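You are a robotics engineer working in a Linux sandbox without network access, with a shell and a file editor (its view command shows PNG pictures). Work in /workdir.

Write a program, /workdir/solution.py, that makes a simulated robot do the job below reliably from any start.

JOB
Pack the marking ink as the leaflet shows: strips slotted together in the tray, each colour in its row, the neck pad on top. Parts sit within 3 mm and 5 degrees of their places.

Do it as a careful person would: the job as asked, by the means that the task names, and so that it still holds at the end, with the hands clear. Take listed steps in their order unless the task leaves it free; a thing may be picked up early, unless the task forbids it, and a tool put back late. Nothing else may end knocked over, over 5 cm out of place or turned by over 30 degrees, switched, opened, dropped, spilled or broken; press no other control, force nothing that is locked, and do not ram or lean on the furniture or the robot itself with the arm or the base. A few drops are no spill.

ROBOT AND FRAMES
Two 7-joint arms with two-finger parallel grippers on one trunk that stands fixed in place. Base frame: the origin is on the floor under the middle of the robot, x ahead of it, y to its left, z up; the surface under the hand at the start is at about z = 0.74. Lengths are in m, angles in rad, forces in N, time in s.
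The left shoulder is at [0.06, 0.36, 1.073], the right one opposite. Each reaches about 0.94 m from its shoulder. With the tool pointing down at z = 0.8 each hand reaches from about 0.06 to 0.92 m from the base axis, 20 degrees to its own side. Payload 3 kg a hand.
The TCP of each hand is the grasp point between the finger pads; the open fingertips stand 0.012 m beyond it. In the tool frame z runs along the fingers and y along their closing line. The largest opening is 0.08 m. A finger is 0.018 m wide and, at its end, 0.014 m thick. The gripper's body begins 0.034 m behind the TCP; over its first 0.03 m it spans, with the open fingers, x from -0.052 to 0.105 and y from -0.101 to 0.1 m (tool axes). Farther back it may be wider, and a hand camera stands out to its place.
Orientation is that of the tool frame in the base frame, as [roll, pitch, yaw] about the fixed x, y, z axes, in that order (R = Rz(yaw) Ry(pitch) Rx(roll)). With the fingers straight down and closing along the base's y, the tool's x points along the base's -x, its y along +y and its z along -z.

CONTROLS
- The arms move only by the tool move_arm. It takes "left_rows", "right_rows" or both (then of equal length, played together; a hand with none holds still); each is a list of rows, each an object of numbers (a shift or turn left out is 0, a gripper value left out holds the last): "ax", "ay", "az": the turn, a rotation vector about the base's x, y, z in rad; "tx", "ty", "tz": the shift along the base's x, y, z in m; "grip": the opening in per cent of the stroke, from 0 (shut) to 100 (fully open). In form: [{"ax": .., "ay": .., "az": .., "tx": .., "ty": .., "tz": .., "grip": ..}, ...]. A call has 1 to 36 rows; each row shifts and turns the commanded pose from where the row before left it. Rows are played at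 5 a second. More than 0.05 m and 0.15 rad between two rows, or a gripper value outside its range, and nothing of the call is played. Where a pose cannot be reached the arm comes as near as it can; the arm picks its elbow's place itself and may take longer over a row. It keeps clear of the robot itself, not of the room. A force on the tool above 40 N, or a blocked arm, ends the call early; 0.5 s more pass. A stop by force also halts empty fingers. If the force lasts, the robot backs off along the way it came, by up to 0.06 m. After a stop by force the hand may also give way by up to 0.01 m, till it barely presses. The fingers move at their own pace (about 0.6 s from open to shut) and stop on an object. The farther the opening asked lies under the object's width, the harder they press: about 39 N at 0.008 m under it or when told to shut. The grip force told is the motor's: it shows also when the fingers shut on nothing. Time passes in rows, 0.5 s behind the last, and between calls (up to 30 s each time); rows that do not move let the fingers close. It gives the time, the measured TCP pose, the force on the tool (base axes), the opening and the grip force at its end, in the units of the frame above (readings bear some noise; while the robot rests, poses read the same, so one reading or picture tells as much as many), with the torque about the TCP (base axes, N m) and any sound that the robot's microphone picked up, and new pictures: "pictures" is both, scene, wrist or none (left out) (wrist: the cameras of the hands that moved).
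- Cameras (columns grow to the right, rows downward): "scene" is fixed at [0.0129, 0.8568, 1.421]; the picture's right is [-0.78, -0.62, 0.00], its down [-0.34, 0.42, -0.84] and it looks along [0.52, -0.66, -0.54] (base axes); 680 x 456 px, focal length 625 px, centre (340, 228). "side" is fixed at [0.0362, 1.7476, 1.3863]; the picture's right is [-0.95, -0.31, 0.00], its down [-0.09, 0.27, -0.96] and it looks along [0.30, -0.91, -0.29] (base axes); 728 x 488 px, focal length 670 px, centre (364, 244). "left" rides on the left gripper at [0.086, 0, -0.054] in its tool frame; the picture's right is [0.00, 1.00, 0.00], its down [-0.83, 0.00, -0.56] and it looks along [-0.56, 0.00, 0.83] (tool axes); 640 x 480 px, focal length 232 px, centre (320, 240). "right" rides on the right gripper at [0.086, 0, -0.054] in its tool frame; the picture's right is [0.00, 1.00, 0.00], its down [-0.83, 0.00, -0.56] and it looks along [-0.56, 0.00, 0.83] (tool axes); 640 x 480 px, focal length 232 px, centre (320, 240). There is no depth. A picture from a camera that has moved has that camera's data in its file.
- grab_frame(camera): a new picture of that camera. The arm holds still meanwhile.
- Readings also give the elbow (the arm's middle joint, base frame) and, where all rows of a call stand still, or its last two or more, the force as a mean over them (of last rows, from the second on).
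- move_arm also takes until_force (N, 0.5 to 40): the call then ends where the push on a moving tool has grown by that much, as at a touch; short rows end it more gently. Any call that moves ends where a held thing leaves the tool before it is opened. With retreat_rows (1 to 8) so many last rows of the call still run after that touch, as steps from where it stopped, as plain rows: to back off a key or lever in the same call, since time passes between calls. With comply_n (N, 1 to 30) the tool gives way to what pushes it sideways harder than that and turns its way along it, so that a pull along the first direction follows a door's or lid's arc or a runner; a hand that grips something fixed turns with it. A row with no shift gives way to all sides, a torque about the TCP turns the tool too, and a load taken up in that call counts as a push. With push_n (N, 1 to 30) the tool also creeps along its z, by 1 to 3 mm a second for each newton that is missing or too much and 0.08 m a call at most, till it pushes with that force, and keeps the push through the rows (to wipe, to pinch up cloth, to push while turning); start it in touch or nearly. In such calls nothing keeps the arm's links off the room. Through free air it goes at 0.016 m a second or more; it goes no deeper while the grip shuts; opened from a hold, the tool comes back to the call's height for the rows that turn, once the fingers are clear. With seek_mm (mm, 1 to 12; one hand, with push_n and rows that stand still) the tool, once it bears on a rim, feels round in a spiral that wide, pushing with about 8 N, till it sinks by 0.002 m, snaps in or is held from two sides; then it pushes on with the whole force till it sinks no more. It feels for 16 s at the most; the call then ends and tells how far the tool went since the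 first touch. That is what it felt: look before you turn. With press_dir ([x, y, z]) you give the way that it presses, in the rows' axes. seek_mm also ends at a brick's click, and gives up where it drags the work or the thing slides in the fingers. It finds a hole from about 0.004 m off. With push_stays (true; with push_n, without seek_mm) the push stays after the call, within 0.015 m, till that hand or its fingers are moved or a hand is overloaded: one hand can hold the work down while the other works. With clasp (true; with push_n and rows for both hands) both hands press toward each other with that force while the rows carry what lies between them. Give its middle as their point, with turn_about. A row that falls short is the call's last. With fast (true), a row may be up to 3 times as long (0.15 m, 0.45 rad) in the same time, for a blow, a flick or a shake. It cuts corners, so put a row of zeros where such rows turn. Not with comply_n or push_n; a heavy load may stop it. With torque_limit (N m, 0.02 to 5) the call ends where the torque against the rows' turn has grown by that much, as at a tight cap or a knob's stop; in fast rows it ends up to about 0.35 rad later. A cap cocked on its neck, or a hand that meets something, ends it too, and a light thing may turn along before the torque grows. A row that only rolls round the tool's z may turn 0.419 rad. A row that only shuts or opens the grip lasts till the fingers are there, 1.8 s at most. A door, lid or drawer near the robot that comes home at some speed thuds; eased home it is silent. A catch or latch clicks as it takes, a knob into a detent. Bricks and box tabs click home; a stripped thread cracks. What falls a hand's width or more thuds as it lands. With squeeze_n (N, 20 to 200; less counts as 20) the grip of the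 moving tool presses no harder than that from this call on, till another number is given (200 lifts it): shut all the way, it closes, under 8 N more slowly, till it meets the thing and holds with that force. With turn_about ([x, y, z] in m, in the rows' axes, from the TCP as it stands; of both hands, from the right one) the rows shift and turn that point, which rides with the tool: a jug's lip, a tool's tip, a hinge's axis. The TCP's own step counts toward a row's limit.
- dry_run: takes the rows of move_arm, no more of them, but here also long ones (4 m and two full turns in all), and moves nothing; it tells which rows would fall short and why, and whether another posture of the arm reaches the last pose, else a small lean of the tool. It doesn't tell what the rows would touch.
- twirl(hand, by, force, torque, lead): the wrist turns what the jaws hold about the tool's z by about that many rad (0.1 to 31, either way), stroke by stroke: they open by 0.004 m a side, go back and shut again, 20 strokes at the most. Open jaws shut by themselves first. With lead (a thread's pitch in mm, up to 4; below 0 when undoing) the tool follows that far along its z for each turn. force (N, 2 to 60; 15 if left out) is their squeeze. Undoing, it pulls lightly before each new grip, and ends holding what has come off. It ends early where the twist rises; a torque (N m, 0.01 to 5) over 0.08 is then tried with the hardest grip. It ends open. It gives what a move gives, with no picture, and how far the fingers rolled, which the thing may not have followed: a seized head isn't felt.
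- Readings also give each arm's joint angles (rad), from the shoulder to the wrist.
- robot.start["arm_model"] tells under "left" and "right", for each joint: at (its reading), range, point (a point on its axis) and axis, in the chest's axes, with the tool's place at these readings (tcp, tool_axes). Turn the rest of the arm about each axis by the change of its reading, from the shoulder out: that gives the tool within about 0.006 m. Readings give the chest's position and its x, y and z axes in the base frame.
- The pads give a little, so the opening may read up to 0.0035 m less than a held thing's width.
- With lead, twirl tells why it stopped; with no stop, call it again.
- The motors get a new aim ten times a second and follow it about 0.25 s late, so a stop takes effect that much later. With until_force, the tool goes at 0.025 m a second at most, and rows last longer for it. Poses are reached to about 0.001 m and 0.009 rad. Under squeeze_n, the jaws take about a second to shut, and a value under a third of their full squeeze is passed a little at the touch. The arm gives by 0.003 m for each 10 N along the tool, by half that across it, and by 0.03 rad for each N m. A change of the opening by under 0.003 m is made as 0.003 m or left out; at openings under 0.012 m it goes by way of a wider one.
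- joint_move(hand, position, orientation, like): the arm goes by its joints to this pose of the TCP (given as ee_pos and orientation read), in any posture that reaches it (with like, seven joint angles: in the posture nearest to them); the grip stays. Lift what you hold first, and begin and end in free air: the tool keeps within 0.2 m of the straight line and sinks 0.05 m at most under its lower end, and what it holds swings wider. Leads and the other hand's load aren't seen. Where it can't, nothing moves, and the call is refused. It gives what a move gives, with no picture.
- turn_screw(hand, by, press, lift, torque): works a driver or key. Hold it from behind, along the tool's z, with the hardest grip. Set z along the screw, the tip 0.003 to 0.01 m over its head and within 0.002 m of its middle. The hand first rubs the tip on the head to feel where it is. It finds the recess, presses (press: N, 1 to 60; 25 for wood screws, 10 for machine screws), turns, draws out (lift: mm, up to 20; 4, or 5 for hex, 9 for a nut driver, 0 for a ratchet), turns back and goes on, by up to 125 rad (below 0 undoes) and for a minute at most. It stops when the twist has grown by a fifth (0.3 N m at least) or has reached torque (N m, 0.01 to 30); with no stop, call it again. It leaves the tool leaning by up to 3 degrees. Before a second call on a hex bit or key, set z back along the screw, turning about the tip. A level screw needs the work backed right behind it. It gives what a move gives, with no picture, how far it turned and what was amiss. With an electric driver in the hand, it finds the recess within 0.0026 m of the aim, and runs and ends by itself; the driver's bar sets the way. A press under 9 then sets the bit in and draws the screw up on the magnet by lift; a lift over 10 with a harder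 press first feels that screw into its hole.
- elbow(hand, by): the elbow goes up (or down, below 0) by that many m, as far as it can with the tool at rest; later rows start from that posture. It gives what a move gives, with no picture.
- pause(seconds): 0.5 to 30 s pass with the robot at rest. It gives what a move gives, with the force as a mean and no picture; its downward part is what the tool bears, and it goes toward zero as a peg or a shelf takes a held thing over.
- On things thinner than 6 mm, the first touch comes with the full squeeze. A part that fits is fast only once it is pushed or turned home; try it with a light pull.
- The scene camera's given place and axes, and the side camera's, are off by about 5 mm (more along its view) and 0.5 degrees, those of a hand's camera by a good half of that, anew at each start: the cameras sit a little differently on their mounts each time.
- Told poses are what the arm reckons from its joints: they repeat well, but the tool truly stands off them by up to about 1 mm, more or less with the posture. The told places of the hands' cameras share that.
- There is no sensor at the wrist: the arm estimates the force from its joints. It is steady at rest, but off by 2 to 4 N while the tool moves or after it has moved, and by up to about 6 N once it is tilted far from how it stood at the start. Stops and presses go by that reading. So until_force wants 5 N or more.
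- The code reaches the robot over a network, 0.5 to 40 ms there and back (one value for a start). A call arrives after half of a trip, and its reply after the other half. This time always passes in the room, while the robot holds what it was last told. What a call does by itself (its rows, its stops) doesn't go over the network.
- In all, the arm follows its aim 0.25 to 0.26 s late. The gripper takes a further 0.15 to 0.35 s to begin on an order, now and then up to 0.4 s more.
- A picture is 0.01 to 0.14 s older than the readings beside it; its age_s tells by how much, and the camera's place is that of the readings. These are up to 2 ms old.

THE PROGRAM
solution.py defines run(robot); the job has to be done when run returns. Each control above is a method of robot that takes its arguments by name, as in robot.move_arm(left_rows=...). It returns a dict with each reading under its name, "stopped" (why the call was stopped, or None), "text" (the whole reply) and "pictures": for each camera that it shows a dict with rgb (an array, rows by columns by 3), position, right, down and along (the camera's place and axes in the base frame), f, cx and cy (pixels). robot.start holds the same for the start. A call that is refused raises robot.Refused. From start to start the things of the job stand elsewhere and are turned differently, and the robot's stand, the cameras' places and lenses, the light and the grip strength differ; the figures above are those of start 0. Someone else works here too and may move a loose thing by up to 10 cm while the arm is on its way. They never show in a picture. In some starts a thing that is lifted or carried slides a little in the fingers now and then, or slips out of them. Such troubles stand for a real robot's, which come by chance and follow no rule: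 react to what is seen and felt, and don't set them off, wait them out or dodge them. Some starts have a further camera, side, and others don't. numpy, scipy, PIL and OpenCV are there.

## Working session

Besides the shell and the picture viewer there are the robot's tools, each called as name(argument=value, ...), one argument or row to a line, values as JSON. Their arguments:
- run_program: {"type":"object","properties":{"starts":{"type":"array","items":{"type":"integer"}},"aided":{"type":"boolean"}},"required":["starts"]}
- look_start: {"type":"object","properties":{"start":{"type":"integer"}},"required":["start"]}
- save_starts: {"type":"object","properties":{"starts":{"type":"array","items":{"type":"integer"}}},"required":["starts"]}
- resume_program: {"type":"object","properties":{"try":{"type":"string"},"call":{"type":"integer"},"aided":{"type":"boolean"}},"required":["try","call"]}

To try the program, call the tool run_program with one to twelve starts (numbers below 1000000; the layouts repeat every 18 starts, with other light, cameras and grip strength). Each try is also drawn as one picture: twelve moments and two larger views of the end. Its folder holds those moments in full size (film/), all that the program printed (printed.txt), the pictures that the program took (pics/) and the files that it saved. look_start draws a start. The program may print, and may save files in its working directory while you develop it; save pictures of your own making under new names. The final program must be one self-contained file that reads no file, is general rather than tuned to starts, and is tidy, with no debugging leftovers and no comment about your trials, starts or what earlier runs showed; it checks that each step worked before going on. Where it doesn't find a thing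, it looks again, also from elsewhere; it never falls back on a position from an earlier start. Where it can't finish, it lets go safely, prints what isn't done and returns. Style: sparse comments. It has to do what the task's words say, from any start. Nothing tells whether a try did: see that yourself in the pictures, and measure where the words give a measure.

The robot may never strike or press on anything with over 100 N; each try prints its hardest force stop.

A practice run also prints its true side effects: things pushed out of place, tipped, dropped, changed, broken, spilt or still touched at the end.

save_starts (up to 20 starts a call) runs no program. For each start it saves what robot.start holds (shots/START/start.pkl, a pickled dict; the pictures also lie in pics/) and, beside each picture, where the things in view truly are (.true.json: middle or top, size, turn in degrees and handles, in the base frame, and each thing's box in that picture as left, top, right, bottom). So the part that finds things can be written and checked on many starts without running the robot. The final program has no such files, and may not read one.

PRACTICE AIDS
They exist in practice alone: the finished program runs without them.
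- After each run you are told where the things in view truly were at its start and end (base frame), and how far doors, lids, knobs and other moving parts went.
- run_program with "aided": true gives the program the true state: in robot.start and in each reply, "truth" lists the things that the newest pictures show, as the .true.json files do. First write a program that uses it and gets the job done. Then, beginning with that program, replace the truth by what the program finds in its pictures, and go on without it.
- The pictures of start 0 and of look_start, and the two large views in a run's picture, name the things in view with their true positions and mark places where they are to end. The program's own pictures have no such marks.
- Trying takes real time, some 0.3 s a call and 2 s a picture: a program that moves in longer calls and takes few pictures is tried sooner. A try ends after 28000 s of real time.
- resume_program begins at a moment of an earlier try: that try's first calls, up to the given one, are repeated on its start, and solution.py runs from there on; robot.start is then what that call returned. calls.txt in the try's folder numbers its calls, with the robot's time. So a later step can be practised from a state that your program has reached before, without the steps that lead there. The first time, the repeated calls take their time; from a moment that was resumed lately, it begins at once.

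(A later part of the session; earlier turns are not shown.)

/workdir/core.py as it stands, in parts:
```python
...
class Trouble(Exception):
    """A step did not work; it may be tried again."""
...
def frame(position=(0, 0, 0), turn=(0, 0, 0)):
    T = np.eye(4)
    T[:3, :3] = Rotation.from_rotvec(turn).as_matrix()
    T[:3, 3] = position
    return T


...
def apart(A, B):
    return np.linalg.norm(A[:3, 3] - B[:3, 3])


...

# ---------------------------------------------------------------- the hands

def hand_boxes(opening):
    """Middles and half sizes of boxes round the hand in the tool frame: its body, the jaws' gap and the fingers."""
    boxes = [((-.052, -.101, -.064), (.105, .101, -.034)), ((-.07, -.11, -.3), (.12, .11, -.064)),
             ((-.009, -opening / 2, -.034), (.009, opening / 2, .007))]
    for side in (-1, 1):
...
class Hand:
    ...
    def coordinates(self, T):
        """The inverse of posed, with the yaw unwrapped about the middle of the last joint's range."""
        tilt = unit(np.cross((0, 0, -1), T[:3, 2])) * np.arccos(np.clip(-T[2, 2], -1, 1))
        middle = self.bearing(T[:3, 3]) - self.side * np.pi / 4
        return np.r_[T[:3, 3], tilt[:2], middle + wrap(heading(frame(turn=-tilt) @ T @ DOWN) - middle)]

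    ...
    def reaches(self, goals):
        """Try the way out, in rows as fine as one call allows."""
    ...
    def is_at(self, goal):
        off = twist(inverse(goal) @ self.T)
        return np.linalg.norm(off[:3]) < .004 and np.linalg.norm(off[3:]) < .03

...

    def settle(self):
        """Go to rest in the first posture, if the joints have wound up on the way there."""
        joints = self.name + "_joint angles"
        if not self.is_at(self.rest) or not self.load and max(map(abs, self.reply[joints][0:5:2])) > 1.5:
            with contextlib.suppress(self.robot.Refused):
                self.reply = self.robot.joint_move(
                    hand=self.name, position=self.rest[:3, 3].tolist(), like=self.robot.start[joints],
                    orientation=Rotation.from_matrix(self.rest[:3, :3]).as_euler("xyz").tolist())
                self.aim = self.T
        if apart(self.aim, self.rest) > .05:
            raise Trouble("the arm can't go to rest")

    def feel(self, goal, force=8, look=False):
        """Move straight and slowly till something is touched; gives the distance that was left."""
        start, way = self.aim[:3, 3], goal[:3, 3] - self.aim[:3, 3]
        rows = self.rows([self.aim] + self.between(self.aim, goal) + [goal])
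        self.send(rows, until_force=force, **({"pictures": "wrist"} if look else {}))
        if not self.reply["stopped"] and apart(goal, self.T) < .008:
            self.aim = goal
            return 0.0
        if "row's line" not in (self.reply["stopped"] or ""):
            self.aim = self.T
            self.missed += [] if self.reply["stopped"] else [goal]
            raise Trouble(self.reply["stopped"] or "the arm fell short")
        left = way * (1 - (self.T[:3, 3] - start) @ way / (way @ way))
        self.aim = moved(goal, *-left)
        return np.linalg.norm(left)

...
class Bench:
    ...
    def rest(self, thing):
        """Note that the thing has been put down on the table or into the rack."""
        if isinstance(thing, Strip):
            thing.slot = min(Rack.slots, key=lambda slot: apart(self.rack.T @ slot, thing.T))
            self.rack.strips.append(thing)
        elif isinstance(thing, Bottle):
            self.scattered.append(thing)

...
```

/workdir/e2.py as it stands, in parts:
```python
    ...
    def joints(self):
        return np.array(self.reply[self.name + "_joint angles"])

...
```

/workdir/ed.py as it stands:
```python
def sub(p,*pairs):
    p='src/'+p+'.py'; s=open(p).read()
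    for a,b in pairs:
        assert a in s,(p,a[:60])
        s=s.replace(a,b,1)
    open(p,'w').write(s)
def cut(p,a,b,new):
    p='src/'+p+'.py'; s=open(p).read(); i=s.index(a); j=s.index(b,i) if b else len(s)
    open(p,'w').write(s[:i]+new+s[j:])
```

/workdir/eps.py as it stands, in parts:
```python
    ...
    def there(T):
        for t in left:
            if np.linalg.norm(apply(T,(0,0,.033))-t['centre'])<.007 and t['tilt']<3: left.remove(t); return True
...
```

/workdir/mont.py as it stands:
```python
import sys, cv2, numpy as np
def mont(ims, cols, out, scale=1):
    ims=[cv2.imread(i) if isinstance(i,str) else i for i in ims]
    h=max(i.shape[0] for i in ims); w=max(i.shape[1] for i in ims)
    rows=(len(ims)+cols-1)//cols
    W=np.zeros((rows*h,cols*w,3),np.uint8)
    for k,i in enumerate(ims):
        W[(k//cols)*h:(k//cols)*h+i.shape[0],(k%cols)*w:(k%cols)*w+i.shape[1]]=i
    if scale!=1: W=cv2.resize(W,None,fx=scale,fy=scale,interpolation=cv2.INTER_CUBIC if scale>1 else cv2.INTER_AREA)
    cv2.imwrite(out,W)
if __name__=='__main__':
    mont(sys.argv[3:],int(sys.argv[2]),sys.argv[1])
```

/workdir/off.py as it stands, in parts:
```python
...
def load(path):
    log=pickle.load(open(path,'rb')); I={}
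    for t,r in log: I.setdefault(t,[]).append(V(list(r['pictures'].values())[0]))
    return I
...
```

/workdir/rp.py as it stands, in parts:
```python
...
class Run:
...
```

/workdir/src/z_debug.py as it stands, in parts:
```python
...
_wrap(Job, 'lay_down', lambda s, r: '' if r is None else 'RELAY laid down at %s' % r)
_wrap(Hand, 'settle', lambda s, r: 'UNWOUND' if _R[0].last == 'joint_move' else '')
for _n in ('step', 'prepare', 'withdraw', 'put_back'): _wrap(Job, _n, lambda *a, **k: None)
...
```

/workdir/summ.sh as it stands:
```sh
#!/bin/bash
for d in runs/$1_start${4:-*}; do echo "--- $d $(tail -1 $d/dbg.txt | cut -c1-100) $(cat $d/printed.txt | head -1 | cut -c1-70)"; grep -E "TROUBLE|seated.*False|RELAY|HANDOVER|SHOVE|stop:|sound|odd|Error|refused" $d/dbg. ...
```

```bash
cd /workdir && python - <<'E'
from rp import *
R=Run('028_start258')
print([l for l in R.log[378][2]['text'].split('\n') if 'reach' in l or 'elbow' in l])
class Rb: start=R.log[376][2]
for n in (377,378):
    h=Hand(Rb,'left'); G=h.aim; out=[]
    for r in R.log[n][1]['left_rows']:
        G=frame(G[:3,3]+[r['tx'],r['ty'],r['tz']],[r['ax'],r['ay'],r['az']])@frame(-G[:3,3])@G; out.append(h.coordinates(G).round(2))
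    print(n,np.array(out[::1 if n==377 else 5]))
print(R.log[378][2]['clock']-R.log[376][2]['clock'])
E
grep "choose" runs/028_start258/dbg.txt | tail -3
```

```text
['left_elbow: [0.336, 0.3549, 1.248]', 'left hand out of reach, approached as far as the arm can: row 17 (row 17: joint 1 at its end (1 is at the shoulder); short by 0.036 m and 0.052 rad)', 'right_elbow: [0.0259, -0.1311, 1.3031]']
377 [[ 0.35  0.11  1.03 -0.    0.01 -0.59]
 [ 0.37 -0.27  0.95  0.    0.   -1.18]
 [ 0.37 -0.27  0.83  0.    0.   -1.18]
 [ 0.37 -0.27  0.95  0.    0.   -1.18]
 [ 0.54 -0.03  0.95 -0.    0.   -0.81]
 [ 0.54 -0.03  0.83 -0.    0.   -0.81]]
378 [[ 0.33  0.46  1.11 -0.01  0.01 -0.06]
 [ 0.34  0.27  1.07 -0.    0.01 -0.35]
 [ 0.35  0.08  1.03 -0.    0.01 -0.65]
 [ 0.36 -0.12  0.98 -0.    0.   -0.94]
 [ 0.37 -0.27  0.95  0.    0.   -1.18]]
5.199999999999932
464 886s choose == left green bottle grasp 0.00 lean -0.00/-0.00 roll 0.00 pick 0.615 put 0.530
493 947s choose == left green bottle grasp 0.00 lean -0.00/-0.00 roll 0.00 pick 0.615 put 0.530
522 1012s choose == left green bottle grasp 0.00 lean -0.00/-0.00 roll 0.00 pick 0.615 put 0.530
```

```bash
cd /workdir && python - <<'E' | python mk_unw.py
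from rp import *
R=Run('028_start258')
rows=R.log[377][1]['left_rows']
print('rows=%r'%rows)
print('real=%r'%R.log[378][1]['left_rows'])
print('''h.robot=robot; G=h.aim; goals=[]
for r in rows: G=frame(G[:3,3]+[r['tx'],r['ty'],r['tz']],[r['ax'],r['ay'],r['az']])@frame(-G[:3,3])@G; goals.append(G)
def test(): print(np.round(h.reply['left_joint angles'],1),robot.dry_run(left_rows=real)['text'][:110],h.reaches(goals[1:2]),h.reaches(goals[1:]))
test()
for like in ([0,-.5,0,2.5,0,1.1,0],[-.6,-.8,.1,2.6,0,1.3,-.5],[-1.2,-1,.55,2.6,.5,1.4,-1],[.3,-1,-.5,2.6,-.4,1.4,0]):
    h.reply=robot.joint_move(hand='left',position=h.rest[:3,3].tolist(),orientation=[np.pi,0,np.pi],like=like); test()''')
E
```

```text
(no output)
```

resume_program(
  try="028_start258",
  call=376,
  aided=true,
)

```text
start 258: the program ran to its end; ended at 705 s after 19 calls; force stops 0; side effects: none; picture: runs/037_start258/film.png
truly, at the start (base frame, m): bottle tray middle [0.582, 0.04, 0.775], turned -91.0 degrees; long strip middle [0.504, 0.272, 0.785], turned -89.0 degrees; long strip middle [0.544, 0.273, 0.785], turned -89.0 degrees; short strip middle [0.384, 0.269, 0.785], turned -89.0 degrees; short strip middle [0.424, 0.27, 0.785], turned -89.0 degrees; short strip middle [0.464, 0.271, 0.785], turned -89.0 degrees; black marking ink bottle middle [0.64, -0.181, 0.788], turned 89.0 degrees; black marking ink bottle middle [0.483, -0.38, 0.788], turned -173.0 degrees; black marking ink bottle middle [0.389, -0.125, 0.788], turned 103.0 degrees; blue marking ink bottle middle [0.499, -0.153, 0.788], turned -124.0 degrees; blue marking ink bottle middle [0.7, -0.249, 0.788], turned 74.0 degrees; blue marking ink bottle middle [0.435, -0.304, 0.788], turned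 -86.0 degrees; red marking ink bottle middle [0.573, -0.241, 0.788], turned -36.0 degrees; red marking ink bottle middle [0.737, 0.084, 0.788], turned 30.0 degrees; red marking ink bottle middle [0.687, -0.443, 0.788], turned -172.0 degrees; green marking ink bottle middle [0.37, -0.269, 0.788], turned 157.0 degrees
truly, at the end (base frame, m): bottle tray middle [0.584, 0.038, 0.775], turned -91.0 degrees; long strip middle [0.561, 0.038, 0.777], turned -91.0 degrees; long strip middle [0.608, 0.037, 0.777], turned -91.0 degrees; short strip middle [0.584, -0.009, 0.777], turned 178.0 degrees; short strip middle [0.586, 0.084, 0.777], turned -1.0 degrees; short strip middle [0.584, 0.037, 0.777], turned 179.0 degrees; black marking ink bottle middle [0.539, 0.11, 0.792], turned 118.0 degrees; black marking ink bottle middle [0.632, 0.108, 0.792], turned -137.0 degrees; black marking ink bottle middle [0.586, 0.11, 0.792], turned 110.0 degrees; blue marking ink bottle middle [0.631, 0.06, 0.792], turned -103.0 degrees; blue marking ink bottle middle [0.585, 0.061, 0.792], turned 111.0 degrees; blue marking ink bottle middle [0.538, 0.061, 0.792], turned -50.0 degrees; red marking ink bottle middle [0.584, 0.015, 0.792], turned -6.0 degrees; red marking ink bottle middle [0.63, 0.015, 0.792], turned 6.0 degrees; red marking ink bottle middle [0.537, 0.015, 0.792], turned -121.0 degrees; green marking ink bottle middle [0.37, -0.269, 0.788], turned 157.0 degrees
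[ 0.9 -1.5 -0.8  2.6 -0.8  1.9  0.4] left hand would fall short: row 17, 18, 19, 20 (row 17: joint 1 at its end (1 is at the shoulder); short by 0. True True
[-0.2 -0.8 -0.2  2.7 -0.1  1.3 -0.3] every row is in reach True True
[-0.6 -0.8  0.1  2.7  0.1  1.3 -0.5] every row is in reach True True
[-1.1 -1.   0.5  2.6  0.4  1.4 -0.9] every row is in reach True True
[ 0.2 -1.  -0.5  2.6 -0.4  1.4 -0. ] every row is in reach True True
```

```bash
cd /workdir && cat > e3.py <<'E'
from ed import *
cut('d_hand','    def settle(self):','    def feel(','''    def settle(self):
        """Go to rest in the plain posture, if the joints have wound up on the way there."""
        wound = abs(self.reply[self.name + "_joint angles"] - POSTURE).max() > 1.1
        if not self.is_at(self.rest) or wound and not self.load:
            with contextlib.suppress(self.robot.Refused):
                self.reply = self.robot.joint_move(
                    hand=self.name, position=self.rest[:3, 3].tolist(), like=POSTURE.tolist(),
                    orientation=Rotation.from_matrix(self.rest[:3, :3]).as_euler("xyz").tolist())
                self.aim = self.T
        if apart(self.aim, self.rest) > .05:
            raise Trouble("the arm can't go to rest")

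''')
sub('d_hand',
('''# ---------------------------------------------------------------- the hands

''','''# ---------------------------------------------------------------- the hands

POSTURE = np.array([-.5, -.8, 0, 2.7, 0, 1.3, -.5])


'''))
sub('z_debug',("'UNWOUND' if","'UNWOUND %s' % np.round(s.reply[s.name + '_joint angles'], 1) if"))
E
python e3.py && python - <<'E'
import pickle,numpy as np,collections
o=pickle.load(open('/workdir/joints.pkl','rb'))
P=np.array([-.5, -.8, 0, 2.7, 0, 1.3, -.5])
for h,s in (('left',1),('right',-1)):
    J=np.array([r[5] for d in o for r in o[d][0] if r[2]==h and np.linalg.norm(np.array(r[3])-(.33,.5*s,1.12))<.01])
    print(h,len(J),np.median(J,0).round(2),np.histogram(abs(J-P).max(1),[0,.3,.6,.9,1.1,1.5,9])[0])
E
python build.py debug "_DROPS={'strip':.25,'bottle':.15,'pad':.5}; _MAX=4"; cat build.py; cat src/e_job.py | sed -n 1,251p | wc -c
```

```text
left 381 [-0.47 -0.85 -0.01  2.66 -0.04  1.33 -0.44] [170 116  37  15  19  24]
right 393 [-0.58 -0.84  0.08  2.66  0.03  1.32 -0.51] [218  97  33   6  13  26]
import glob,sys
src=''.join(open(f).read() for f in sorted(glob.glob('src/[a-y]_*.py')))
open('core.py','w').write(src)
if len(sys.argv)>1:
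    if sys.argv[1]=='debug': src+=open('src/z_debug.py').read()
    if len(sys.argv)>2: src+='\n'+sys.argv[2]+'\n'
    open('solution.py','w').write(src.rstrip()+'\n')
14075
```

run_program(
  starts=[255,258,261,262,263,264],
  aided=true,
)

```text
start 255: the program ran to its end; ended at 1405 s after 715 calls; force stops 0; side effects: none; picture: runs/038_start255/film.png
truly, at the start (base frame, m): bottle tray middle [0.747, 0.008, 0.775], turned 91.0 degrees; long strip middle [0.756, 0.256, 0.785], turned -101.0 degrees; long strip middle [0.795, 0.248, 0.785], turned -101.0 degrees; short strip middle [0.638, 0.278, 0.785], turned -101.0 degrees; short strip middle [0.677, 0.271, 0.785], turned -101.0 degrees; short strip middle [0.717, 0.263, 0.785], turned -101.0 degrees; black marking ink bottle middle [0.819, -0.318, 0.788], turned 95.0 degrees; black marking ink bottle middle [0.468, -0.314, 0.788], turned -71.0 degrees; black marking ink bottle middle [0.663, -0.312, 0.788], turned 111.0 degrees; blue marking ink bottle middle [0.754, -0.222, 0.788], turned -138.0 degrees; blue marking ink bottle middle [0.682, -0.396, 0.788], turned -55.0 degrees; blue marking ink bottle middle [0.441, -0.146, 0.788], turned 95.0 degrees; red marking ink bottle middle [0.584, -0.161, 0.788], turned 175.0 degrees; red marking ink bottle middle [0.515, -0.155, 0.788], turned 156.0 degrees; red marking ink bottle middle [0.416, -0.233, 0.788], turned 112.0 degrees; green marking ink bottle middle [0.825, -0.235, 0.788], turned 32.0 degrees
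truly, at the end (base frame, m): bottle tray middle [0.749, 0.006, 0.775], turned 92.0 degrees; long strip middle [0.772, 0.006, 0.777], turned -88.0 degrees; long strip middle [0.725, 0.006, 0.777], turned -88.0 degrees; short strip middle [0.751, -0.041, 0.777], turned -180.0 degrees; short strip middle [0.749, 0.006, 0.777], turned 0.0 degrees; short strip middle [0.747, 0.053, 0.777], turned 0.0 degrees; black marking ink bottle middle [0.746, 0.076, 0.792], turned -173.0 degrees; black marking ink bottle middle [0.792, 0.078, 0.792], turned -174.0 degrees; black marking ink bottle middle [0.7, 0.075, 0.792], turned 136.0 degrees; blue marking ink bottle middle [0.794, 0.031, 0.792], turned -27.0 degrees; blue marking ink bottle middle [0.748, 0.029, 0.792], turned 23.0 degrees; blue marking ink bottle middle [0.702, 0.027, 0.792], turned 104.0 degrees; red marking ink bottle middle [0.703, -0.019, 0.792], turned -161.0 degrees; red marking ink bottle middle [0.796, -0.016, 0.792], turned 170.0 degrees; red marking ink bottle middle [0.749, -0.018, 0.792], turned 137.0 degrees; green marking ink bottle middle [0.751, -0.064, 0.792], turned 72.0 degrees

start 258: the program ran to its end; ended at 799 s after 441 calls; force stops 0; side effects: none; picture: runs/038_start258/film.png
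truly, at the start (base frame, m): bottle tray middle [0.582, 0.04, 0.775], turned -91.0 degrees; long strip middle [0.504, 0.272, 0.785], turned -89.0 degrees; long strip middle [0.544, 0.273, 0.785], turned -89.0 degrees; short strip middle [0.384, 0.269, 0.785], turned -89.0 degrees; short strip middle [0.424, 0.27, 0.785], turned -89.0 degrees; short strip middle [0.464, 0.271, 0.785], turned -89.0 degrees; black marking ink bottle middle [0.64, -0.181, 0.788], turned 89.0 degrees; black marking ink bottle middle [0.483, -0.38, 0.788], turned -173.0 degrees; black marking ink bottle middle [0.389, -0.125, 0.788], turned 103.0 degrees; blue marking ink bottle middle [0.499, -0.153, 0.788], turned -124.0 degrees; blue marking ink bottle middle [0.7, -0.249, 0.788], turned 74.0 degrees; blue marking ink bottle middle [0.435, -0.304, 0.788], turned -86.0 degrees; red marking ink bottle middle [0.573, -0.241, 0.788], turned -36.0 degrees; red marking ink bottle middle [0.737, 0.084, 0.788], turned 30.0 degrees; red marking ink bottle middle [0.687, -0.443, 0.788], turned -172.0 degrees; green marking ink bottle middle [0.37, -0.269, 0.788], turned 157.0 degrees
truly, at the end (base frame, m): bottle tray middle [0.584, 0.038, 0.775], turned -91.0 degrees; long strip middle [0.561, 0.038, 0.777], turned -91.0 degrees; long strip middle [0.608, 0.037, 0.777], turned -91.0 degrees; short strip middle [0.584, -0.009, 0.777], turned 179.0 degrees; short strip middle [0.585, 0.085, 0.777], turned -1.0 degrees; short strip middle [0.584, 0.038, 0.777], turned -1.0 degrees; black marking ink bottle middle [0.54, 0.11, 0.792], turned 118.0 degrees; black marking ink bottle middle [0.633, 0.107, 0.792], turned -137.0 degrees; black marking ink bottle middle [0.586, 0.109, 0.792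], turned 109.0 degrees; blue marking ink bottle middle [0.633, 0.061, 0.792], turned -103.0 degrees; blue marking ink bottle middle [0.585, 0.062, 0.792], turned 111.0 degrees; blue marking ink bottle middle [0.538, 0.062, 0.792], turned -50.0 degrees; red marking ink bottle middle [0.584, 0.014, 0.792], turned -6.0 degrees; red marking ink bottle middle [0.631, 0.012, 0.792], turned 7.0 degrees; red marking ink bottle middle [0.537, 0.015, 0.792], turned -121.0 degrees; green marking ink bottle middle [0.583, -0.032, 0.792], turned 178.0 degrees

start 261: the program ran to its end; ended at 314 s after 133 calls; force stops 0; side effects: none; picture: runs/038_start261/film.png
truly, at the start (base frame, m): bottle tray middle [0.541, 0.07, 0.775], turned -9.0 degrees; long strip middle [0.528, 0.344, 0.785], turned -67.0 degrees; long strip middle [0.565, 0.359, 0.785], turned -67.0 degrees; short strip middle [0.418, 0.297, 0.785], turned -67.0 degrees; short strip middle [0.455, 0.313, 0.785], turned -67.0 degrees; short strip middle [0.491, 0.328, 0.785], turned -67.0 degrees; black marking ink bottle middle [0.48, -0.226, 0.788], turned -102.0 degrees; black marking ink bottle middle [0.588, -0.361, 0.788], turned 133.0 degrees; black marking ink bottle middle [0.564, -0.103, 0.788], turned 105.0 degrees; blue marking ink bottle middle [0.685, -0.26, 0.788], turned -171.0 degrees; blue marking ink bottle middle [0.263, -0.085, 0.788], turned 174.0 degrees; blue marking ink bottle middle [0.298, -0.22, 0.788], turned -37.0 degrees; red marking ink bottle middle [0.397, -0.245, 0.788], turned -108.0 degrees; red marking ink bottle middle [0.665, -0.123, 0.788], turned 106.0 degrees; red marking ink bottle middle [0.487, -0.377, 0.788], turned -146.0 degrees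; green marking ink bottle middle [0.426, -0.135, 0.788], turned 167.0 degrees
truly, at the end (base frame, m): bottle tray middle [0.541, 0.07, 0.775], turned -9.0 degrees; long strip middle [0.516, 0.183, 0.741], turned -7.0 degrees; long strip middle [0.565, 0.36, 0.785], turned -67.0 degrees; short strip middle [0.418, 0.297, 0.785], turned -67.0 degrees; short strip middle [0.455, 0.313, 0.785], turned -67.0 degrees; short strip middle [0.492, 0.329, 0.785], turned -67.0 degrees; black marking ink bottle middle [0.48, -0.226, 0.788], turned -102.0 degrees; black marking ink bottle middle [0.588, -0.361, 0.788], turned 133.0 degrees; black marking ink bottle middle [0.564, -0.103, 0.788], turned 105.0 degrees; blue marking ink bottle middle [0.685, -0.26, 0.788], turned -171.0 degrees; blue marking ink bottle middle [0.263, -0.085, 0.788], turned 174.0 degrees; blue marking ink bottle middle [0.298, -0.22, 0.788], turned -37.0 degrees; red marking ink bottle middle [0.397, -0.245, 0.788], turned -108.0 degrees; red marking ink bottle middle [0.665, -0.123, 0.788], turned 106.0 degrees; red marking ink bottle middle [0.487, -0.377, 0.788], turned -146.0 degrees; green marking ink bottle middle [0.426, -0.135, 0.788], turned 167.0 degrees
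Stopped, since no hand can take the long strip. Not packed: 2 x long strip, 3 x short strip, 3 x black bottle, 3 x blue bottle, 3 x red bottle, 3 x green bottle, 1 x neck pad

start 262: the program ran to its end; ended at 1474 s after 821 calls; force stops 0; side effects: none; picture: runs/038_start262/film.png
truly, at the start (base frame, m): bottle tray middle [0.78, 0.053, 0.775], turned 118.0 degrees; long strip middle [0.713, 0.327, 0.785], turned -116.0 degrees; long strip middle [0.749, 0.31, 0.785], turned -116.0 degrees; short strip middle [0.605, 0.379, 0.785], turned -116.0 degrees; short strip middle [0.641, 0.362, 0.785], turned -116.0 degrees; short strip middle [0.677, 0.344, 0.785], turned -116.0 degrees; black marking ink bottle middle [0.873, -0.283, 0.788], turned 135.0 degrees; black marking ink bottle middle [0.823, -0.414, 0.788], turned -171.0 degrees; black marking ink bottle middle [0.756, -0.144, 0.788], turned -7.0 degrees; blue marking ink bottle middle [0.803, -0.341, 0.788], turned -81.0 degrees; blue marking ink bottle middle [0.52, -0.194, 0.788], turned 118.0 degrees; blue marking ink bottle middle [0.504, -0.286, 0.788], turned 87.0 degrees; red marking ink bottle middle [0.689, -0.415, 0.788], turned -11.0 degrees; red marking ink bottle middle [0.485, -0.054, 0.788], turned 134.0 degrees; red marking ink bottle middle [0.739, -0.248, 0.788], turned 148.0 degrees; green marking ink bottle middle [0.845, -0.12, 0.788], turned 151.0 degrees
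truly, at the end (base frame, m): bottle tray middle [0.786, 0.034, 0.775], turned 120.0 degrees; long strip middle [0.806, 0.046, 0.777], turned -60.0 degrees; long strip middle [0.769, 0.017, 0.809], turned 120.0 degrees; short strip middle [0.64, 0.396, 0.785], turned 76.0 degrees; short strip middle [0.68, 0.388, 0.785], turned -103.0 degrees; short strip middle [0.664, -0.084, 0.773], turned 144.0 degrees; black marking ink bottle middle [0.873, -0.283, 0.788], turned 135.0 degrees; black marking ink bottle middle [0.823, -0.414, 0.788], turned -171.0 degrees; black marking ink bottle middle [0.756, -0.144, 0.788], turned -7.0 degrees; blue marking ink bottle middle [0.803, -0.341, 0.788], turned -81.0 degrees; blue marking ink bottle middle [0.52, -0.194, 0.788], turned 118.0 degrees; blue marking ink bottle middle [0.504, -0.286, 0.788], turned 87.0 degrees; red marking ink bottle middle [0.689, -0.415, 0.788], turned -11.0 degrees; red marking ink bottle middle [0.485, -0.054, 0.788], turned 134.0 degrees; red marking ink bottle middle [0.739, -0.248, 0.788], turned 148.0 degrees; green marking ink bottle middle [0.845, -0.12, 0.788], turned 151.0 degrees
Stopped, since the short strip does not go down to its place. Not packed: 3 x short strip, 3 x black bottle, 3 x blue bottle, 3 x red bottle, 3 x green bottle, 1 x neck pad
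While clearing the hands: the short strip does not go down to its place

start 263: the program ran to its end; ended at 771 s after 417 calls; force stops 0; side effects: none; picture: runs/038_start263/film.png
truly, at the start (base frame, m): bottle tray middle [0.634, 0.131, 0.775], turned -2.0 degrees; long strip middle [0.53, 0.443, 0.785], turned -89.0 degrees; long strip middle [0.57, 0.444, 0.785], turned -89.0 degrees; short strip middle [0.41, 0.441, 0.785], turned -89.0 degrees; short strip middle [0.45, 0.442, 0.785], turned -89.0 degrees; short strip middle [0.49, 0.443, 0.785], turned -89.0 degrees; black marking ink bottle middle [0.659, -0.027, 0.788], turned 146.0 degrees; black marking ink bottle middle [0.778, -0.21, 0.788], turned -112.0 degrees; black marking ink bottle middle [0.751, -0.06, 0.788], turned 68.0 degrees; blue marking ink bottle middle [0.443, -0.309, 0.788], turned -139.0 degrees; blue marking ink bottle middle [0.366, -0.171, 0.788], turned 86.0 degrees; blue marking ink bottle middle [0.507, -0.206, 0.788], turned 5.0 degrees; red marking ink bottle middle [0.638, -0.239, 0.788], turned -67.0 degrees; red marking ink bottle middle [0.446, -0.154, 0.788], turned -90.0 degrees; red marking ink bottle middle [0.683, -0.163, 0.788], turned 96.0 degrees; green marking ink bottle middle [0.374, -0.287, 0.788], turned 11.0 degrees
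truly, at the end (base frame, m): bottle tray middle [0.635, 0.131, 0.775], turned -1.0 degrees; long strip middle [0.635, 0.155, 0.777], turned -1.0 degrees; long strip middle [0.634, 0.108, 0.777], turned 179.0 degrees; short strip middle [0.682, 0.13, 0.777], turned -91.0 degrees; short strip middle [0.635, 0.131, 0.777], turned -91.0 degrees; short strip middle [0.588, 0.132, 0.777], turned -91.0 degrees; black marking ink bottle middle [0.565, 0.132, 0.792], turned 152.0 degrees; black marking ink bottle middle [0.564, 0.086, 0.792], turned -84.0 degrees; black marking ink bottle middle [0.566, 0.18, 0.792], turned 90.0 degrees; blue marking ink bottle middle [0.612, 0.132, 0.792], turned -103.0 degrees; blue marking ink bottle middle [0.609, 0.085, 0.792], turned 100.0 degrees; blue marking ink bottle middle [0.613, 0.18, 0.792], turned 11.0 degrees; red marking ink bottle middle [0.657, 0.131, 0.792], turned -38.0 degrees; red marking ink bottle middle [0.66, 0.176, 0.792], turned -54.0 degrees; red marking ink bottle middle [0.657, 0.084, 0.792], turned 117.0 degrees; green marking ink bottle middle [0.706, 0.129, 0.792], turned 31.0 degrees

start 264: the program ran to its end; ended at 612 s after 331 calls; force stops 0; side effects: none; picture: runs/038_start264/film.png
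truly, at the start (base frame, m): bottle tray middle [0.645, 0.154, 0.775], turned -124.0 degrees; long strip middle [0.629, 0.393, 0.785], turned -125.0 degrees; long strip middle [0.662, 0.37, 0.785], turned -125.0 degrees; short strip middle [0.531, 0.462, 0.785], turned -125.0 degrees; short strip middle [0.564, 0.439, 0.785], turned -125.0 degrees; short strip middle [0.597, 0.416, 0.785], turned -125.0 degrees; black marking ink bottle middle [0.807, 0.001, 0.788], turned 62.0 degrees; black marking ink bottle middle [0.592, -0.185, 0.788], turned -71.0 degrees; black marking ink bottle middle [0.52, -0.29, 0.788], turned 57.0 degrees; blue marking ink bottle middle [0.765, -0.122, 0.788], turned -18.0 degrees; blue marking ink bottle middle [0.516, -0.074, 0.788], turned -124.0 degrees; blue marking ink bottle middle [0.41, -0.254, 0.788], turned -44.0 degrees; red marking ink bottle middle [0.686, -0.016, 0.788], turned -130.0 degrees; red marking ink bottle middle [0.433, -0.092, 0.788], turned -170.0 degrees; red marking ink bottle middle [0.36, -0.092, 0.788], turned -154.0 degrees; green marking ink bottle middle [0.366, 0.004, 0.788], turned 132.0 degrees
truly, at the end (base frame, m): bottle tray middle [0.647, 0.152, 0.775], turned -124.0 degrees; long strip middle [0.628, 0.165, 0.777], turned -124.0 degrees; long strip middle [0.667, 0.139, 0.777], turned 56.0 degrees; short strip middle [0.621, 0.113, 0.777], turned 147.0 degrees; short strip middle [0.648, 0.152, 0.777], turned 146.0 degrees; short strip middle [0.674, 0.191, 0.777], turned 146.0 degrees; black marking ink bottle middle [0.687, 0.21, 0.792], turned -130.0 degrees; black marking ink bottle middle [0.648, 0.236, 0.792], turned -38.0 degrees; black marking ink bottle middle [0.727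, 0.184, 0.792], turned 97.0 degrees; blue marking ink bottle middle [0.701, 0.144, 0.792], turned 60.0 degrees; blue marking ink bottle middle [0.66, 0.17, 0.792], turned -68.0 degrees; blue marking ink bottle middle [0.623, 0.199, 0.792], turned 26.0 degrees; red marking ink bottle middle [0.674, 0.107, 0.792], turned -116.0 degrees; red marking ink bottle middle [0.596, 0.158, 0.792], turned -107.0 degrees; red marking ink bottle middle [0.634, 0.132, 0.792], turned -84.0 degrees; green marking ink bottle middle [0.569, 0.12, 0.792], turned -165.0 degrees
```

```bash
cd /workdir && ./summ.sh 038 150 14 261; ./summ.sh 038 150 30 262; ./summ.sh 038 110 24 255
```

```text
--- runs/038_start261 END 133 314.2 Stopped, since no hand can take the long strip. Not packed: 2 x long s
FORCED DROP 34 long strip 6 11
62 111s [long  [0.516 0.183 0.741] -7.0 90] seen lon0.517,0.183!z0.742,t88,h-97
!! 62 111.0 make_room no hand can take the long strip
88 173s [long  [0.516 0.183 0.741] -7.0 90] seen lon0.517,0.183!z0.742,t89,h-97
!! 88 173.3 make_room no hand can take the long strip
131 281s [long  [0.516 0.183 0.741] -7.0 90] seen lon0.517,0.183!z0.743,t88,h-97
!! 131 281.1 make_room no hand can take the long strip
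--- runs/038_start262 END 821 1474.0 Stopped, since the short strip does not go down to its place. Not pack
FORCED DROP 34 long strip 1 22
61 116s [long  [0.723 0.3 0.797] -116.0 42 long  [0.75 0.309 0.785] -116.0 3] seen lon0.723,0.300!z0.798,t43,h-26
66 142s wipe SHOVE way [38.3 92.4 -0.0]
89 187s [long  [0.766 0.362 0.8] -116.0 38 long  [0.798 0.37 0.795] -110.0 10] seen lon0.765,0.361!z0.801,t39,h-25
89 187s drag SHOVE True 0.4 {}
89 187s make_room RELAY room for lon0.723,0.300!z0.798,t43,h-26
!! 94 205.5 step the fingers did not close on the long strip
120 259s [long  [0.762 0.369 0.775] -108.0 90 long  [0.801 0.377 0.794] -108.0 10 short [0.721 0.374 0.785] -103.0 3] seen lon0.761,0.367!z0.777,t90,h
!! 124 276.2 step the strip rack has moved
148 322s [long  [0.762 0.369 0.775] -108.0 90 long  [0.801 0.377 0.794] -108.0 10 short [0.721 0.374 0.785] -103.0 3] seen lon0.761,0.368!z0.776,t89,h
!! 152 339.7 step the strip rack has moved
177 392s [long  [0.762 0.369 0.775] -108.0 90 long  [0.801 0.377 0.794] -108.0 10 short [0.721 0.374 0.785] -103.0 3] seen lon0.761,0.368!z0.777,t90,h
!! 191 426.8 put the long strip is stuck above its place
215 473s [long  [0.756 0.368 0.775] -103.0 90 long  [0.772 0.018 0.809] 118.0 23] seen lon0.756,0.367!z0.776,t91,h-13
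237 519s HO left s0.08 c0.88 h54 cost 3.0 true [-0.5 0.2 1.4] tilt 85
253 545s HO right s0.72 c0.08 h729 cost 0.0 true [0.6 0.5 -0.1] tilt 60
!! 262 561.5 put the long strip is stuck above its place
286 611s [long  [0.761 0.367 0.797] 78.0 10 long  [0.772 0.018 0.809] 118.0 23] seen lon0.761,0.366!z0.797,t10,h-87
!! 316 677.3 put the short strip does not go down to its place
325 692s [long  [0.769 0.017 0.809] 118.0 23] seen 
341 720s HO left s0.48 c0.15 h274 cost 3.0 true [-1.1 0.9 0.9] tilt 59
356 739s HO right s0.78 c0.00 h471 cost 0.0 true [1.0 0.8 0.4] tilt 59
363 754s RELAY 0.6442,0.3980,0.7520,76.9
!! 387 778.6 put the short strip does not go down to its place
396 796s [long  [0.769 0.014 0.81] 118.0 23 short [0.326 0.501 1.092] -180.0 7] seen 
413 828s HO left s0.48 c0.13 h281 cost 3.0 true [0.7 0.1 -0.0] tilt 55
428 847s HO right s0.77 c0.03 h472 cost 0.0 true [0.5 -0.3 0.1] tilt 58
435 862s RELAY 0.6438,0.3979,0.7520,76.8
!! 454 892.3 put the short strip does not go down to its place
463 910s [long  [0.77 0.017 0.809] 120.0 23] seen 
--- runs/038_start255 END 715 1404.6 
FORCED DROP 80 short strip 0 4
109 193s [short [0.602 0.286 0.762] -101.0 129] seen sho0.602,0.286!z0.763,t131,h169
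114 214s wipe SHOVE way [0.0 40.0 -0.0]
143 263s [short [0.592 0.305 0.748] -100.0 100] seen sho0.592,0.305!z0.748,t102,h170
143 263s drag SHOVE True 0 {}
143 263s make_room RELAY room for sho0.602,0.286!z0.763,t131,h169
148 281s wipe SHOVE way [0.0 40.0 -0.0]
178 339s [short [0.59 0.324 0.741] -104.0 90] seen sho0.590,0.324!z0.742,t92,h166
178 339s drag SHOVE True 0 {}
178 339s make_room RELAY room for sho0.592,0.305!z0.748,t102,h170
!! 183 362.9 step the fingers did not close on the short strip
214 416s [short [0.612 0.319 0.741] -105.0 90] seen sho0.613,0.319!z0.742,t92,h165
!! 219 443.5 step the fingers did not close on the short strip
251 505s [short [0.635 0.316 0.741] -110.0 90] seen sho0.635,0.317!z0.742,t92,h160
256 525s wipe SHOVE way [15.3 37.0 -0.0]
285 574s [short [0.649 0.346 0.741] -110.0 90] seen sho0.649,0.346!z0.743,t92,h160
285 574s drag SHOVE True 0 {}
285 574s make_room RELAY room for sho0.635,0.317!z0.742,t92,h160
307 620s HO left s0.16 c0.70 h85 cost 3.0 true [0.5 -0.3 0.0] tilt 93
322 640s HO right s0.25 c0.41 h197 cost 0.0 true [0.9 -0.2 -0.6] tilt 41
329 654s RELAY 0.6804,0.2749,0.7520,-111.9
FORCED DROP 349 black bottle 4 13
377 746s [black [0.503 -0.1 0.76] 99.0 90] seen bla0.502,-0.100!z0.761,t90,h-170
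414 828s RELAY 0.5300,0.2450,0.7400,-15.0
```

```bash
cd /workdir && cat src/e_job.py
```

```text
# ---------------------------------------------------------------- what is where

class Bench:
    """The poses of all things, and the places in the tray, stage by stage."""

    def __init__(self):
        self.tray, self.rack, self.pad, self.leaflet = Tray(), Rack(), Pad(), Leaflet()
        self.scattered, self.stages = [], []
        self.held = self.worktop = None
        self.area = np.array([(.15, 1.1), (-.7, .8)])

    @property
    def places(self):
        return [place for stage in self.stages for place in stage]

    @property
    def packed(self):
        return [place.part for place in self.places if place.part]

    @property
    def loose(self):
        for strip in self.rack.strips:
            strip.T = None if self.rack.T is None else self.rack.T @ strip.slot
        return [thing for thing in (*self.rack.strips, *self.scattered, self.pad)
                if thing.T is not None and thing is not self.held and thing not in self.packed]

    @property
    def strays(self):
        return [thing for thing in self.loose if thing.astray]

    def missing(self, name):
        return PARTS[name] - sum(thing.name == name for thing in self.loose + self.packed + [self.held] if thing)

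    def things(self, *but):
        for place in self.places:
            if place.part:
                place.part.T = self.tray.T @ place.at
        return [thing for thing in (self.tray, self.rack, self.leaflet, *self.loose, *self.packed)
                if thing.T is not None and thing not in but]

    def obstacles(self, *but):
        return np.vstack([np.zeros((0, 3))] + [apply(thing.T, thing.hull) for thing in self.things(*but)])

    def on_worktop(self, points):
        return np.all([self.worktop.find_simplex(points[:, :2] + off) >= 0 for off in lathe([(.02, 0)], 6)[:, :2]], 0)

    def at_hand(self, points):
        """Which of these points lie low over the table, or a little beyond its edge."""
        low, high = self.area.T
        return np.all((points > (*low - .06, TABLE - .007)) & (points < (*high + .06, TABLE + .19)), 1)

    def free_spots(self, room, *but):
        """Well spread poses on the table with that much room round them, the roomy and central ones first."""
        spots = grid(np.arange(.2, 1, .015), np.arange(-.7, .7, .015), [TABLE])
        taken = [self.obstacles(*but)] + [apply(T, Pad.holes) for T in (self.tray.T, self.pad.T) if T is not None]
        gap = cKDTree(np.vstack(taken)[:, :2]).query(spots[:, :2])[0]
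        appeal = 3 * np.minimum(gap, .1) - np.hypot(spots[:, 0] - .5, spots[:, 1])
        free, chosen = (gap > room) & self.on_worktop(spots), []
        for spot in spots[free][np.argsort(-appeal[free])]:
            if all(np.linalg.norm(spot - other) > .06 for other in chosen):
                chosen.append(spot)
        return [frame(spot) for spot in chosen]

    def locate(self, thing, views):
        """Find the thing where it was, or else by a search."""
        matches = [] if thing.T is None else [fit(thing, views, thing.T)]
        if not any(m.good and m.share > .6 for m in matches):
            matches += [fit(thing.at(T), views, T) for T in search(thing, views, self.area, 3)]
        best = max((m for m in matches if m.good), key=lambda m: m.merit, default=None)
        if best:
            thing.T = thing.like(best.T, thing.T)
        return best

    def refresh(self, thing, view, within):
        """Fit a thing anew that should not have moved by more than that."""
        match = fit(thing, [view], thing.T)
        shift = np.linalg.norm(apply(match.T, thing.hull) - apply(thing.T, thing.hull), axis=1).max()
        if not match.good or shift > within:
            raise Trouble(f"the {thing.name} is not where it was")
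        thing.T = match.T

    def find_worktop(self, views):
        """The part of the table that is within reach: the large pale areas at its height."""
        xs, ys = np.arange(.1, .93, .01), np.arange(-1, 1, .01)
        spots = grid(xs, ys, [TABLE])
        tint, seen = np.swapaxes([view.read("pale", spots) for view in views], 0, 1)
        pale = ((tint * seen).sum(0) > .6 * (seen.sum(0) + .5)).reshape(len(xs), len(ys))
        labels = ndimage.label(ndimage.binary_opening(pale, iterations=2))[0].ravel()
        large = (labels > 0) & (np.bincount(labels)[labels] > 200)
        if not large.any():
            raise Trouble("the table is not in sight")
        self.worktop = Delaunay(spots[large, :2])
        self.area = np.c_[self.worktop.min_bound, self.worktop.max_bound + (.08, 0)]

    def add_bottles(self, ink, matches):
        for match in sorted(matches, key=lambda m: -m.merit):
            axis, shoulder = match.T[:3, 2], apply(match.T, (0, 0, .055))
            propped = cKDTree(self.obstacles()).query(apply(match.T, Bottle.hull))[0].min() < .02
            tilt = 0 if axis[2] > (.99 if propped else .9) else np.arccos(axis[2])
            if not tilt and shoulder[2] < TABLE + (.063 if propped else .07):
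                shoulder[2] = TABLE + .055
            bottle = Bottle(ink, flat(*shoulder, np.arctan2(axis[1], axis[0])) @ tipped(tilt, 0))
            others = [thing for thing in self.things() if isinstance(thing, Bottle)]
            in_cell = bottle.upright and self.tray.covers(bottle.middle) and bottle.T[2, 3] < TABLE + .02
            borne = propped or bottle.body[:, 2].min() < TABLE + .008
            if (self.missing(bottle.name) and borne and not in_cell and bottle.middle[2] > TABLE + .014
                    and all(np.linalg.norm(bottle.middle - other.middle) > .03 for other in others)):
                self.scattered.append(bottle)

    def find_bottles(self, views, former):
        for ink, model in ((ink, Bottle(ink)) for ink in INKS):
            if self.missing(model.name):
                old, new = ([fit(model, views, T, reaches=(5, 3, 2)) for T in poses] for poses in (
                    [b.T for b in former if b.tint == ink and not b.astray], search(model, views, self.area, 8)))
                self.add_bottles(ink, [m for m in old if m.fair] + [m for m in new if m.good])
        for ink in INKS:
            for _ in range(self.missing(ink + " bottle")):
                count = len(self.scattered)
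                self.add_bottles(ink, self.match_hidden(ink, views, [b.T for b in former if b.tint == ink]))
                if len(self.scattered) == count or not self.missing(ink + " bottle"):
                    break

    def match_hidden(self, ink, views, poses):
        """Matches for a bottle in any pose, from what the known bottles and the tray leave in sight."""
        bottles, model, matches = [thing for thing in self.things() if isinstance(thing, Bottle)], Bottle(ink), []
        high = [view.behind([bottle.body for bottle in bottles]) for view in views]
        low = [view.behind([self.tray.body]) for view in high]
        fallen = [FallenBottle(ink, lie) for lie in FallenBottle.lies]
        poses = poses + search(model, low, self.area, 2) + search(fallen[0], low, self.area, 4)
        poses += [T for each in fallen for T in search(each, high, self.area, 2)]
        for T in poses:
            middle = model.at(T).middle
            if all(np.linalg.norm(middle - bottle.middle) > .025 for bottle in bottles):
                raised = self.tray.covers(middle) or middle[2] > TABLE + .055
                cover = [(thing.middle, thing.body) for thing in (bottles if raised else [self.tray, *bottles])]
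                rest = [view.behind([body for at, body in cover if view.distance(at) < view.distance(middle)])
                        for view in views]
                shoulder = frame(apply(T, (0, 0, .055)))
                matches.append(fit(model.at(T), rest, T, (.02,) * 3 + (.3,) * 3, shoulder, (8, 5, 3, 2, 2)))
        return [match for match in matches if match.good and match.hits > 40]

    def find_in_tray(self, views):
        """Look for missing parts at the empty places, where they may have dropped in."""
        for place in self.places:
            T = self.tray.T @ place.at
            if place.name.endswith("strip"):
                strip = Strip(place.name == "long strip")
                if not place.part and self.missing(place.name) and shows_strip(views, strip, T):
                    place.part = strip
            for bottle in (Bottle(ink, T) for ink in INKS if place.name.endswith("bottle")):
                if not place.part and self.missing(bottle.name) and match_in_cell(views, bottle, T):
                    if bottle.name == place.name:
                        place.part = bottle
                    else:
                        self.scattered.append(bottle)

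    def find_card(self, thing, views):
        """Find a strip or the pad in whatever pose it has fallen; its slots or holes tell the faces apart."""
        thing.astray, thing.T, found = True, None, []
        cuts, known = copy.copy(thing), cKDTree(self.obstacles())
        cuts.parts, middle, is_strip = [], thing.face.mean(0), isinstance(thing, Strip)
        flip = frame(middle, (np.pi, 0, 0)) @ frame(-middle)
        for T in card_poses(thing, views, known, self.at_hand) + (self.rack.vacant if is_strip else []):
            for T in [T, T @ flip]:
                match = fit(thing, views, T, (.02,) * 3 + (.2,) * 3, T @ frame(middle), (8, 5, 3, 2, 2))
                face = apply(match.T, thing.face)
                brown = tints(views, "brown", .8 * spread(borders(face)).reshape(-1, 3) + .2 * face.mean(0))
                if match.good and match.share > .45 and match.hits > 200 and brown.mean() > (.9 if is_strip else .6):
                    detail = fit(cuts, views, match.T, (.001,) * 6, reaches=(2, 2))
                    lines = support(borders(face), views, known).mean()
                    found.append((match.merit * lines * (.5 + detail.share), match.T))
        merit, T = max(found, key=lambda option: option[0], default=(0, None))
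        thing.T = T if merit > 1.6 else None
        return thing.T is not None

    def take_stock(self, views, former=()):
        """Update every pose from the views; tells whether all things were found. Bottles are sought first
        where they were last seen, and where the former ones stood."""
        if not self.locate(self.tray, views):
            return False
        former, self.scattered = [*self.scattered, *former], []
        found = [self.locate(self.leaflet, views), self.locate(self.rack, views) or not self.rack.strips]
        if self.pad is not self.held and self.pad not in self.packed:
            self.pad.T, self.pad.astray = None if self.pad.astray else self.pad.T, False
            match = self.locate(self.pad, views)
            if not match or match.share < .5:
                self.find_card(self.pad, views)
        self.find_in_tray(views)
        self.find_bottles(views, former)
        for strip in (Strip(long) for long in (True, True, False, False, False)):
            if all(found) and self.missing(strip.name) and self.find_card(strip, views):
                self.scattered.append(strip)
        return all(found) and not any(map(self.missing, PARTS))

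    def remove(self, thing):
        self.rack.strips = [strip for strip in self.rack.strips if strip is not thing]
        self.scattered = [other for other in self.scattered if other is not thing]

    def rest(self, thing):
        """Note that the thing has been put down on the table or into the rack."""
        if isinstance(thing, Strip):
            thing.slot = min(Rack.slots, key=lambda slot: apart(self.rack.T @ slot, thing.T))
            self.rack.strips.append(thing)
        elif isinstance(thing, Bottle):
            self.scattered.append(thing)

    def read_leaflet(self, views):
        """The order of the colours, from left to right in the leaflet's view from above."""
        votes = np.array([[tints(views, ink, apply(self.leaflet.T, row)).sum() for ink in INKS]
                          for row in Leaflet.rows])
        order = max(itertools.permutations(range(4)), key=lambda order: votes[range(4), order].sum())
        if np.sum(votes.argmax(1) == order) < 3:
            raise Trouble("the leaflet can't be read")
        return [INKS[j] for j in order]

    def lay_out(self, order):
        self.tray.T = self.tray.like(self.tray.T, self.leaflet.T @ flat(0, 0, 0, -np.pi / 2))
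        self.stages = [[Place("long strip", flat(0, y, .004)) for y in (-PITCH / 2, PITCH / 2)],
                       [Place("short strip", flat(x, 0, .004, np.pi / 2)) for x in (-PITCH, 0, PITCH)]]
        self.stages += [[Place(ink + " bottle", flat(PITCH * (k - 1.5), y, .004)) for y in (-PITCH, 0, PITCH)]
                        for k, ink in enumerate(order)]
        self.stages += [[Place("neck pad", flat(0, 0, RIM))]]


def shows_strip(views, strip, T):
    """Whether the strip's top edge shows as a bright ridge."""
    xs, hits, total = np.linspace(.006 - strip.half, strip.half - .006, 40), 0, 0
    for view in views:
        light, seen = view.rgb.mean(2), view.read("card", apply(T, grid(xs, [0], [STRIP_HEIGHT])))[1]
        left, top, right = (np.array([sample(light, view.project(apply(T, grid(xs, [y + side], [STRIP_HEIGHT]))))
                                      for y in np.linspace(-.001, .001, 5)]) for side in (-.0035, 0, .0035))
        hits += np.max(np.sum((top > 1.08 * np.maximum(left, right)) & seen, 1))
        total += seen.sum()
    return hits > .35 * max(total, 12)


def shows_cap(views, bottle, T):
    tint = tints(views, bottle.tint, apply(T, lathe([(.006, .09), (.005, .095)], 8)))
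    return len(tint) >= 4 and tint.mean() > .6


def match_in_cell(views, bottle, T):
    """The match of a bottle that stands in the tray at about T, from the views that look down on it, or None."""
    cap = apply(T, (0, 0, .092))
    steep = [view for view in views if view.T[2, 3] - cap[2] > .75 * view.distance(cap)]
    if steep and shows_cap(steep, bottle, T):
        match = fit(bottle, steep, T, (.002, .002, 0, 0, 0, 0), reaches=(5, 3, 2, 2))
        return match if match.fair else None
    return None
```

```bash
cd /workdir && sed -n '/^177 /,/^215 .*survey/p' runs/038_start262/dbg.txt | grep -v "dry:\|locate" | cut -c1-150 | tail -16; for b in 0{10..24} 027; do for d in runs/${b}_start*; do [ -f $d/dbg.txt ] && ! grep -q "FORCE" $d/dbg.txt && grep -h -B6 "left the\|leaves\|left it" $d/dbg.txt | grep -o "choose == [a-z]* [a-z]* [a-z]*\|TROUBLE.*" | awk '/choose/{k=$5} /TROUBLE/{if(k)print k; k=""}'; done; done 2>/dev/null | sort | uniq -c; grep -h "stop:" runs/02[347]*/dbg.txt | cut -c1-120 | sed 's/[0-9.]\+//g' | sort | uniq -c
```

```text
177 392s take_stock True lon0.761,0.368!z0.777,t90,h-18
177 392s survey odd: [('long ', [0.762, 0.369, 0.775], -108.0, 90), ('long ', [0.801, 0.377, 0.794], -108.0, 10), ('short', [0.721, 0.374, 0.785], -10
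178 392s choose == left long strip grasp 0.12 lean 0.12/0.12 roll 0.00 pick 0.649 put 0.666
179 406s refresh strip rack (0.7210,0.3741,0.7400,-103.0) s0.57 c0.09 h281 d1.2
181 409s feel 0.0 F[0.3, 1.1, -0.5]
185 417s check_grasp long strip s0.17 c0.79 h10 [-0.0 0.3 -0.0 -0.0 0.0 -0.3] w2.5 true [-20.9 0.5 -6.3] tilt 10
185 417s refresh tray (0.7800,0.0516,0.7400,-62.3) s0.98 c0.00 h244 d0.6
187 423s feel 12.3 F[-0.1, 2.9, 1.0]
191 427s feel 28.7 F[-1.0, 1.7, 2.9]
!! TROUBLE 191 426.8 put the long strip is stuck above its place
198 442s take_stock False lon0.762,0.365!z0.776,t94,h-10
215 473s take_stock True lon0.756,0.367!z0.776,t91,h-13
215 473s survey odd: [('long ', [0.756, 0.368, 0.775], -103.0, 90), ('long ', [0.772, 0.018, 0.809], 118.0, 23)] seen lon0.756,0.367!z0.776,t91,h-13
     16 bottle
      1 pad
      3 strip
      5    stop:   stopped in row  (left hand): the held thing left the tool; the commanded pose is now the measured o
      1    stop:   stopped in row  (right hand): the held thing left the tool; the commanded pose is now the measured
      7    stop:   stopped in row  (right hand): the held thing left the tool; the commanded pose is now the measured 
```

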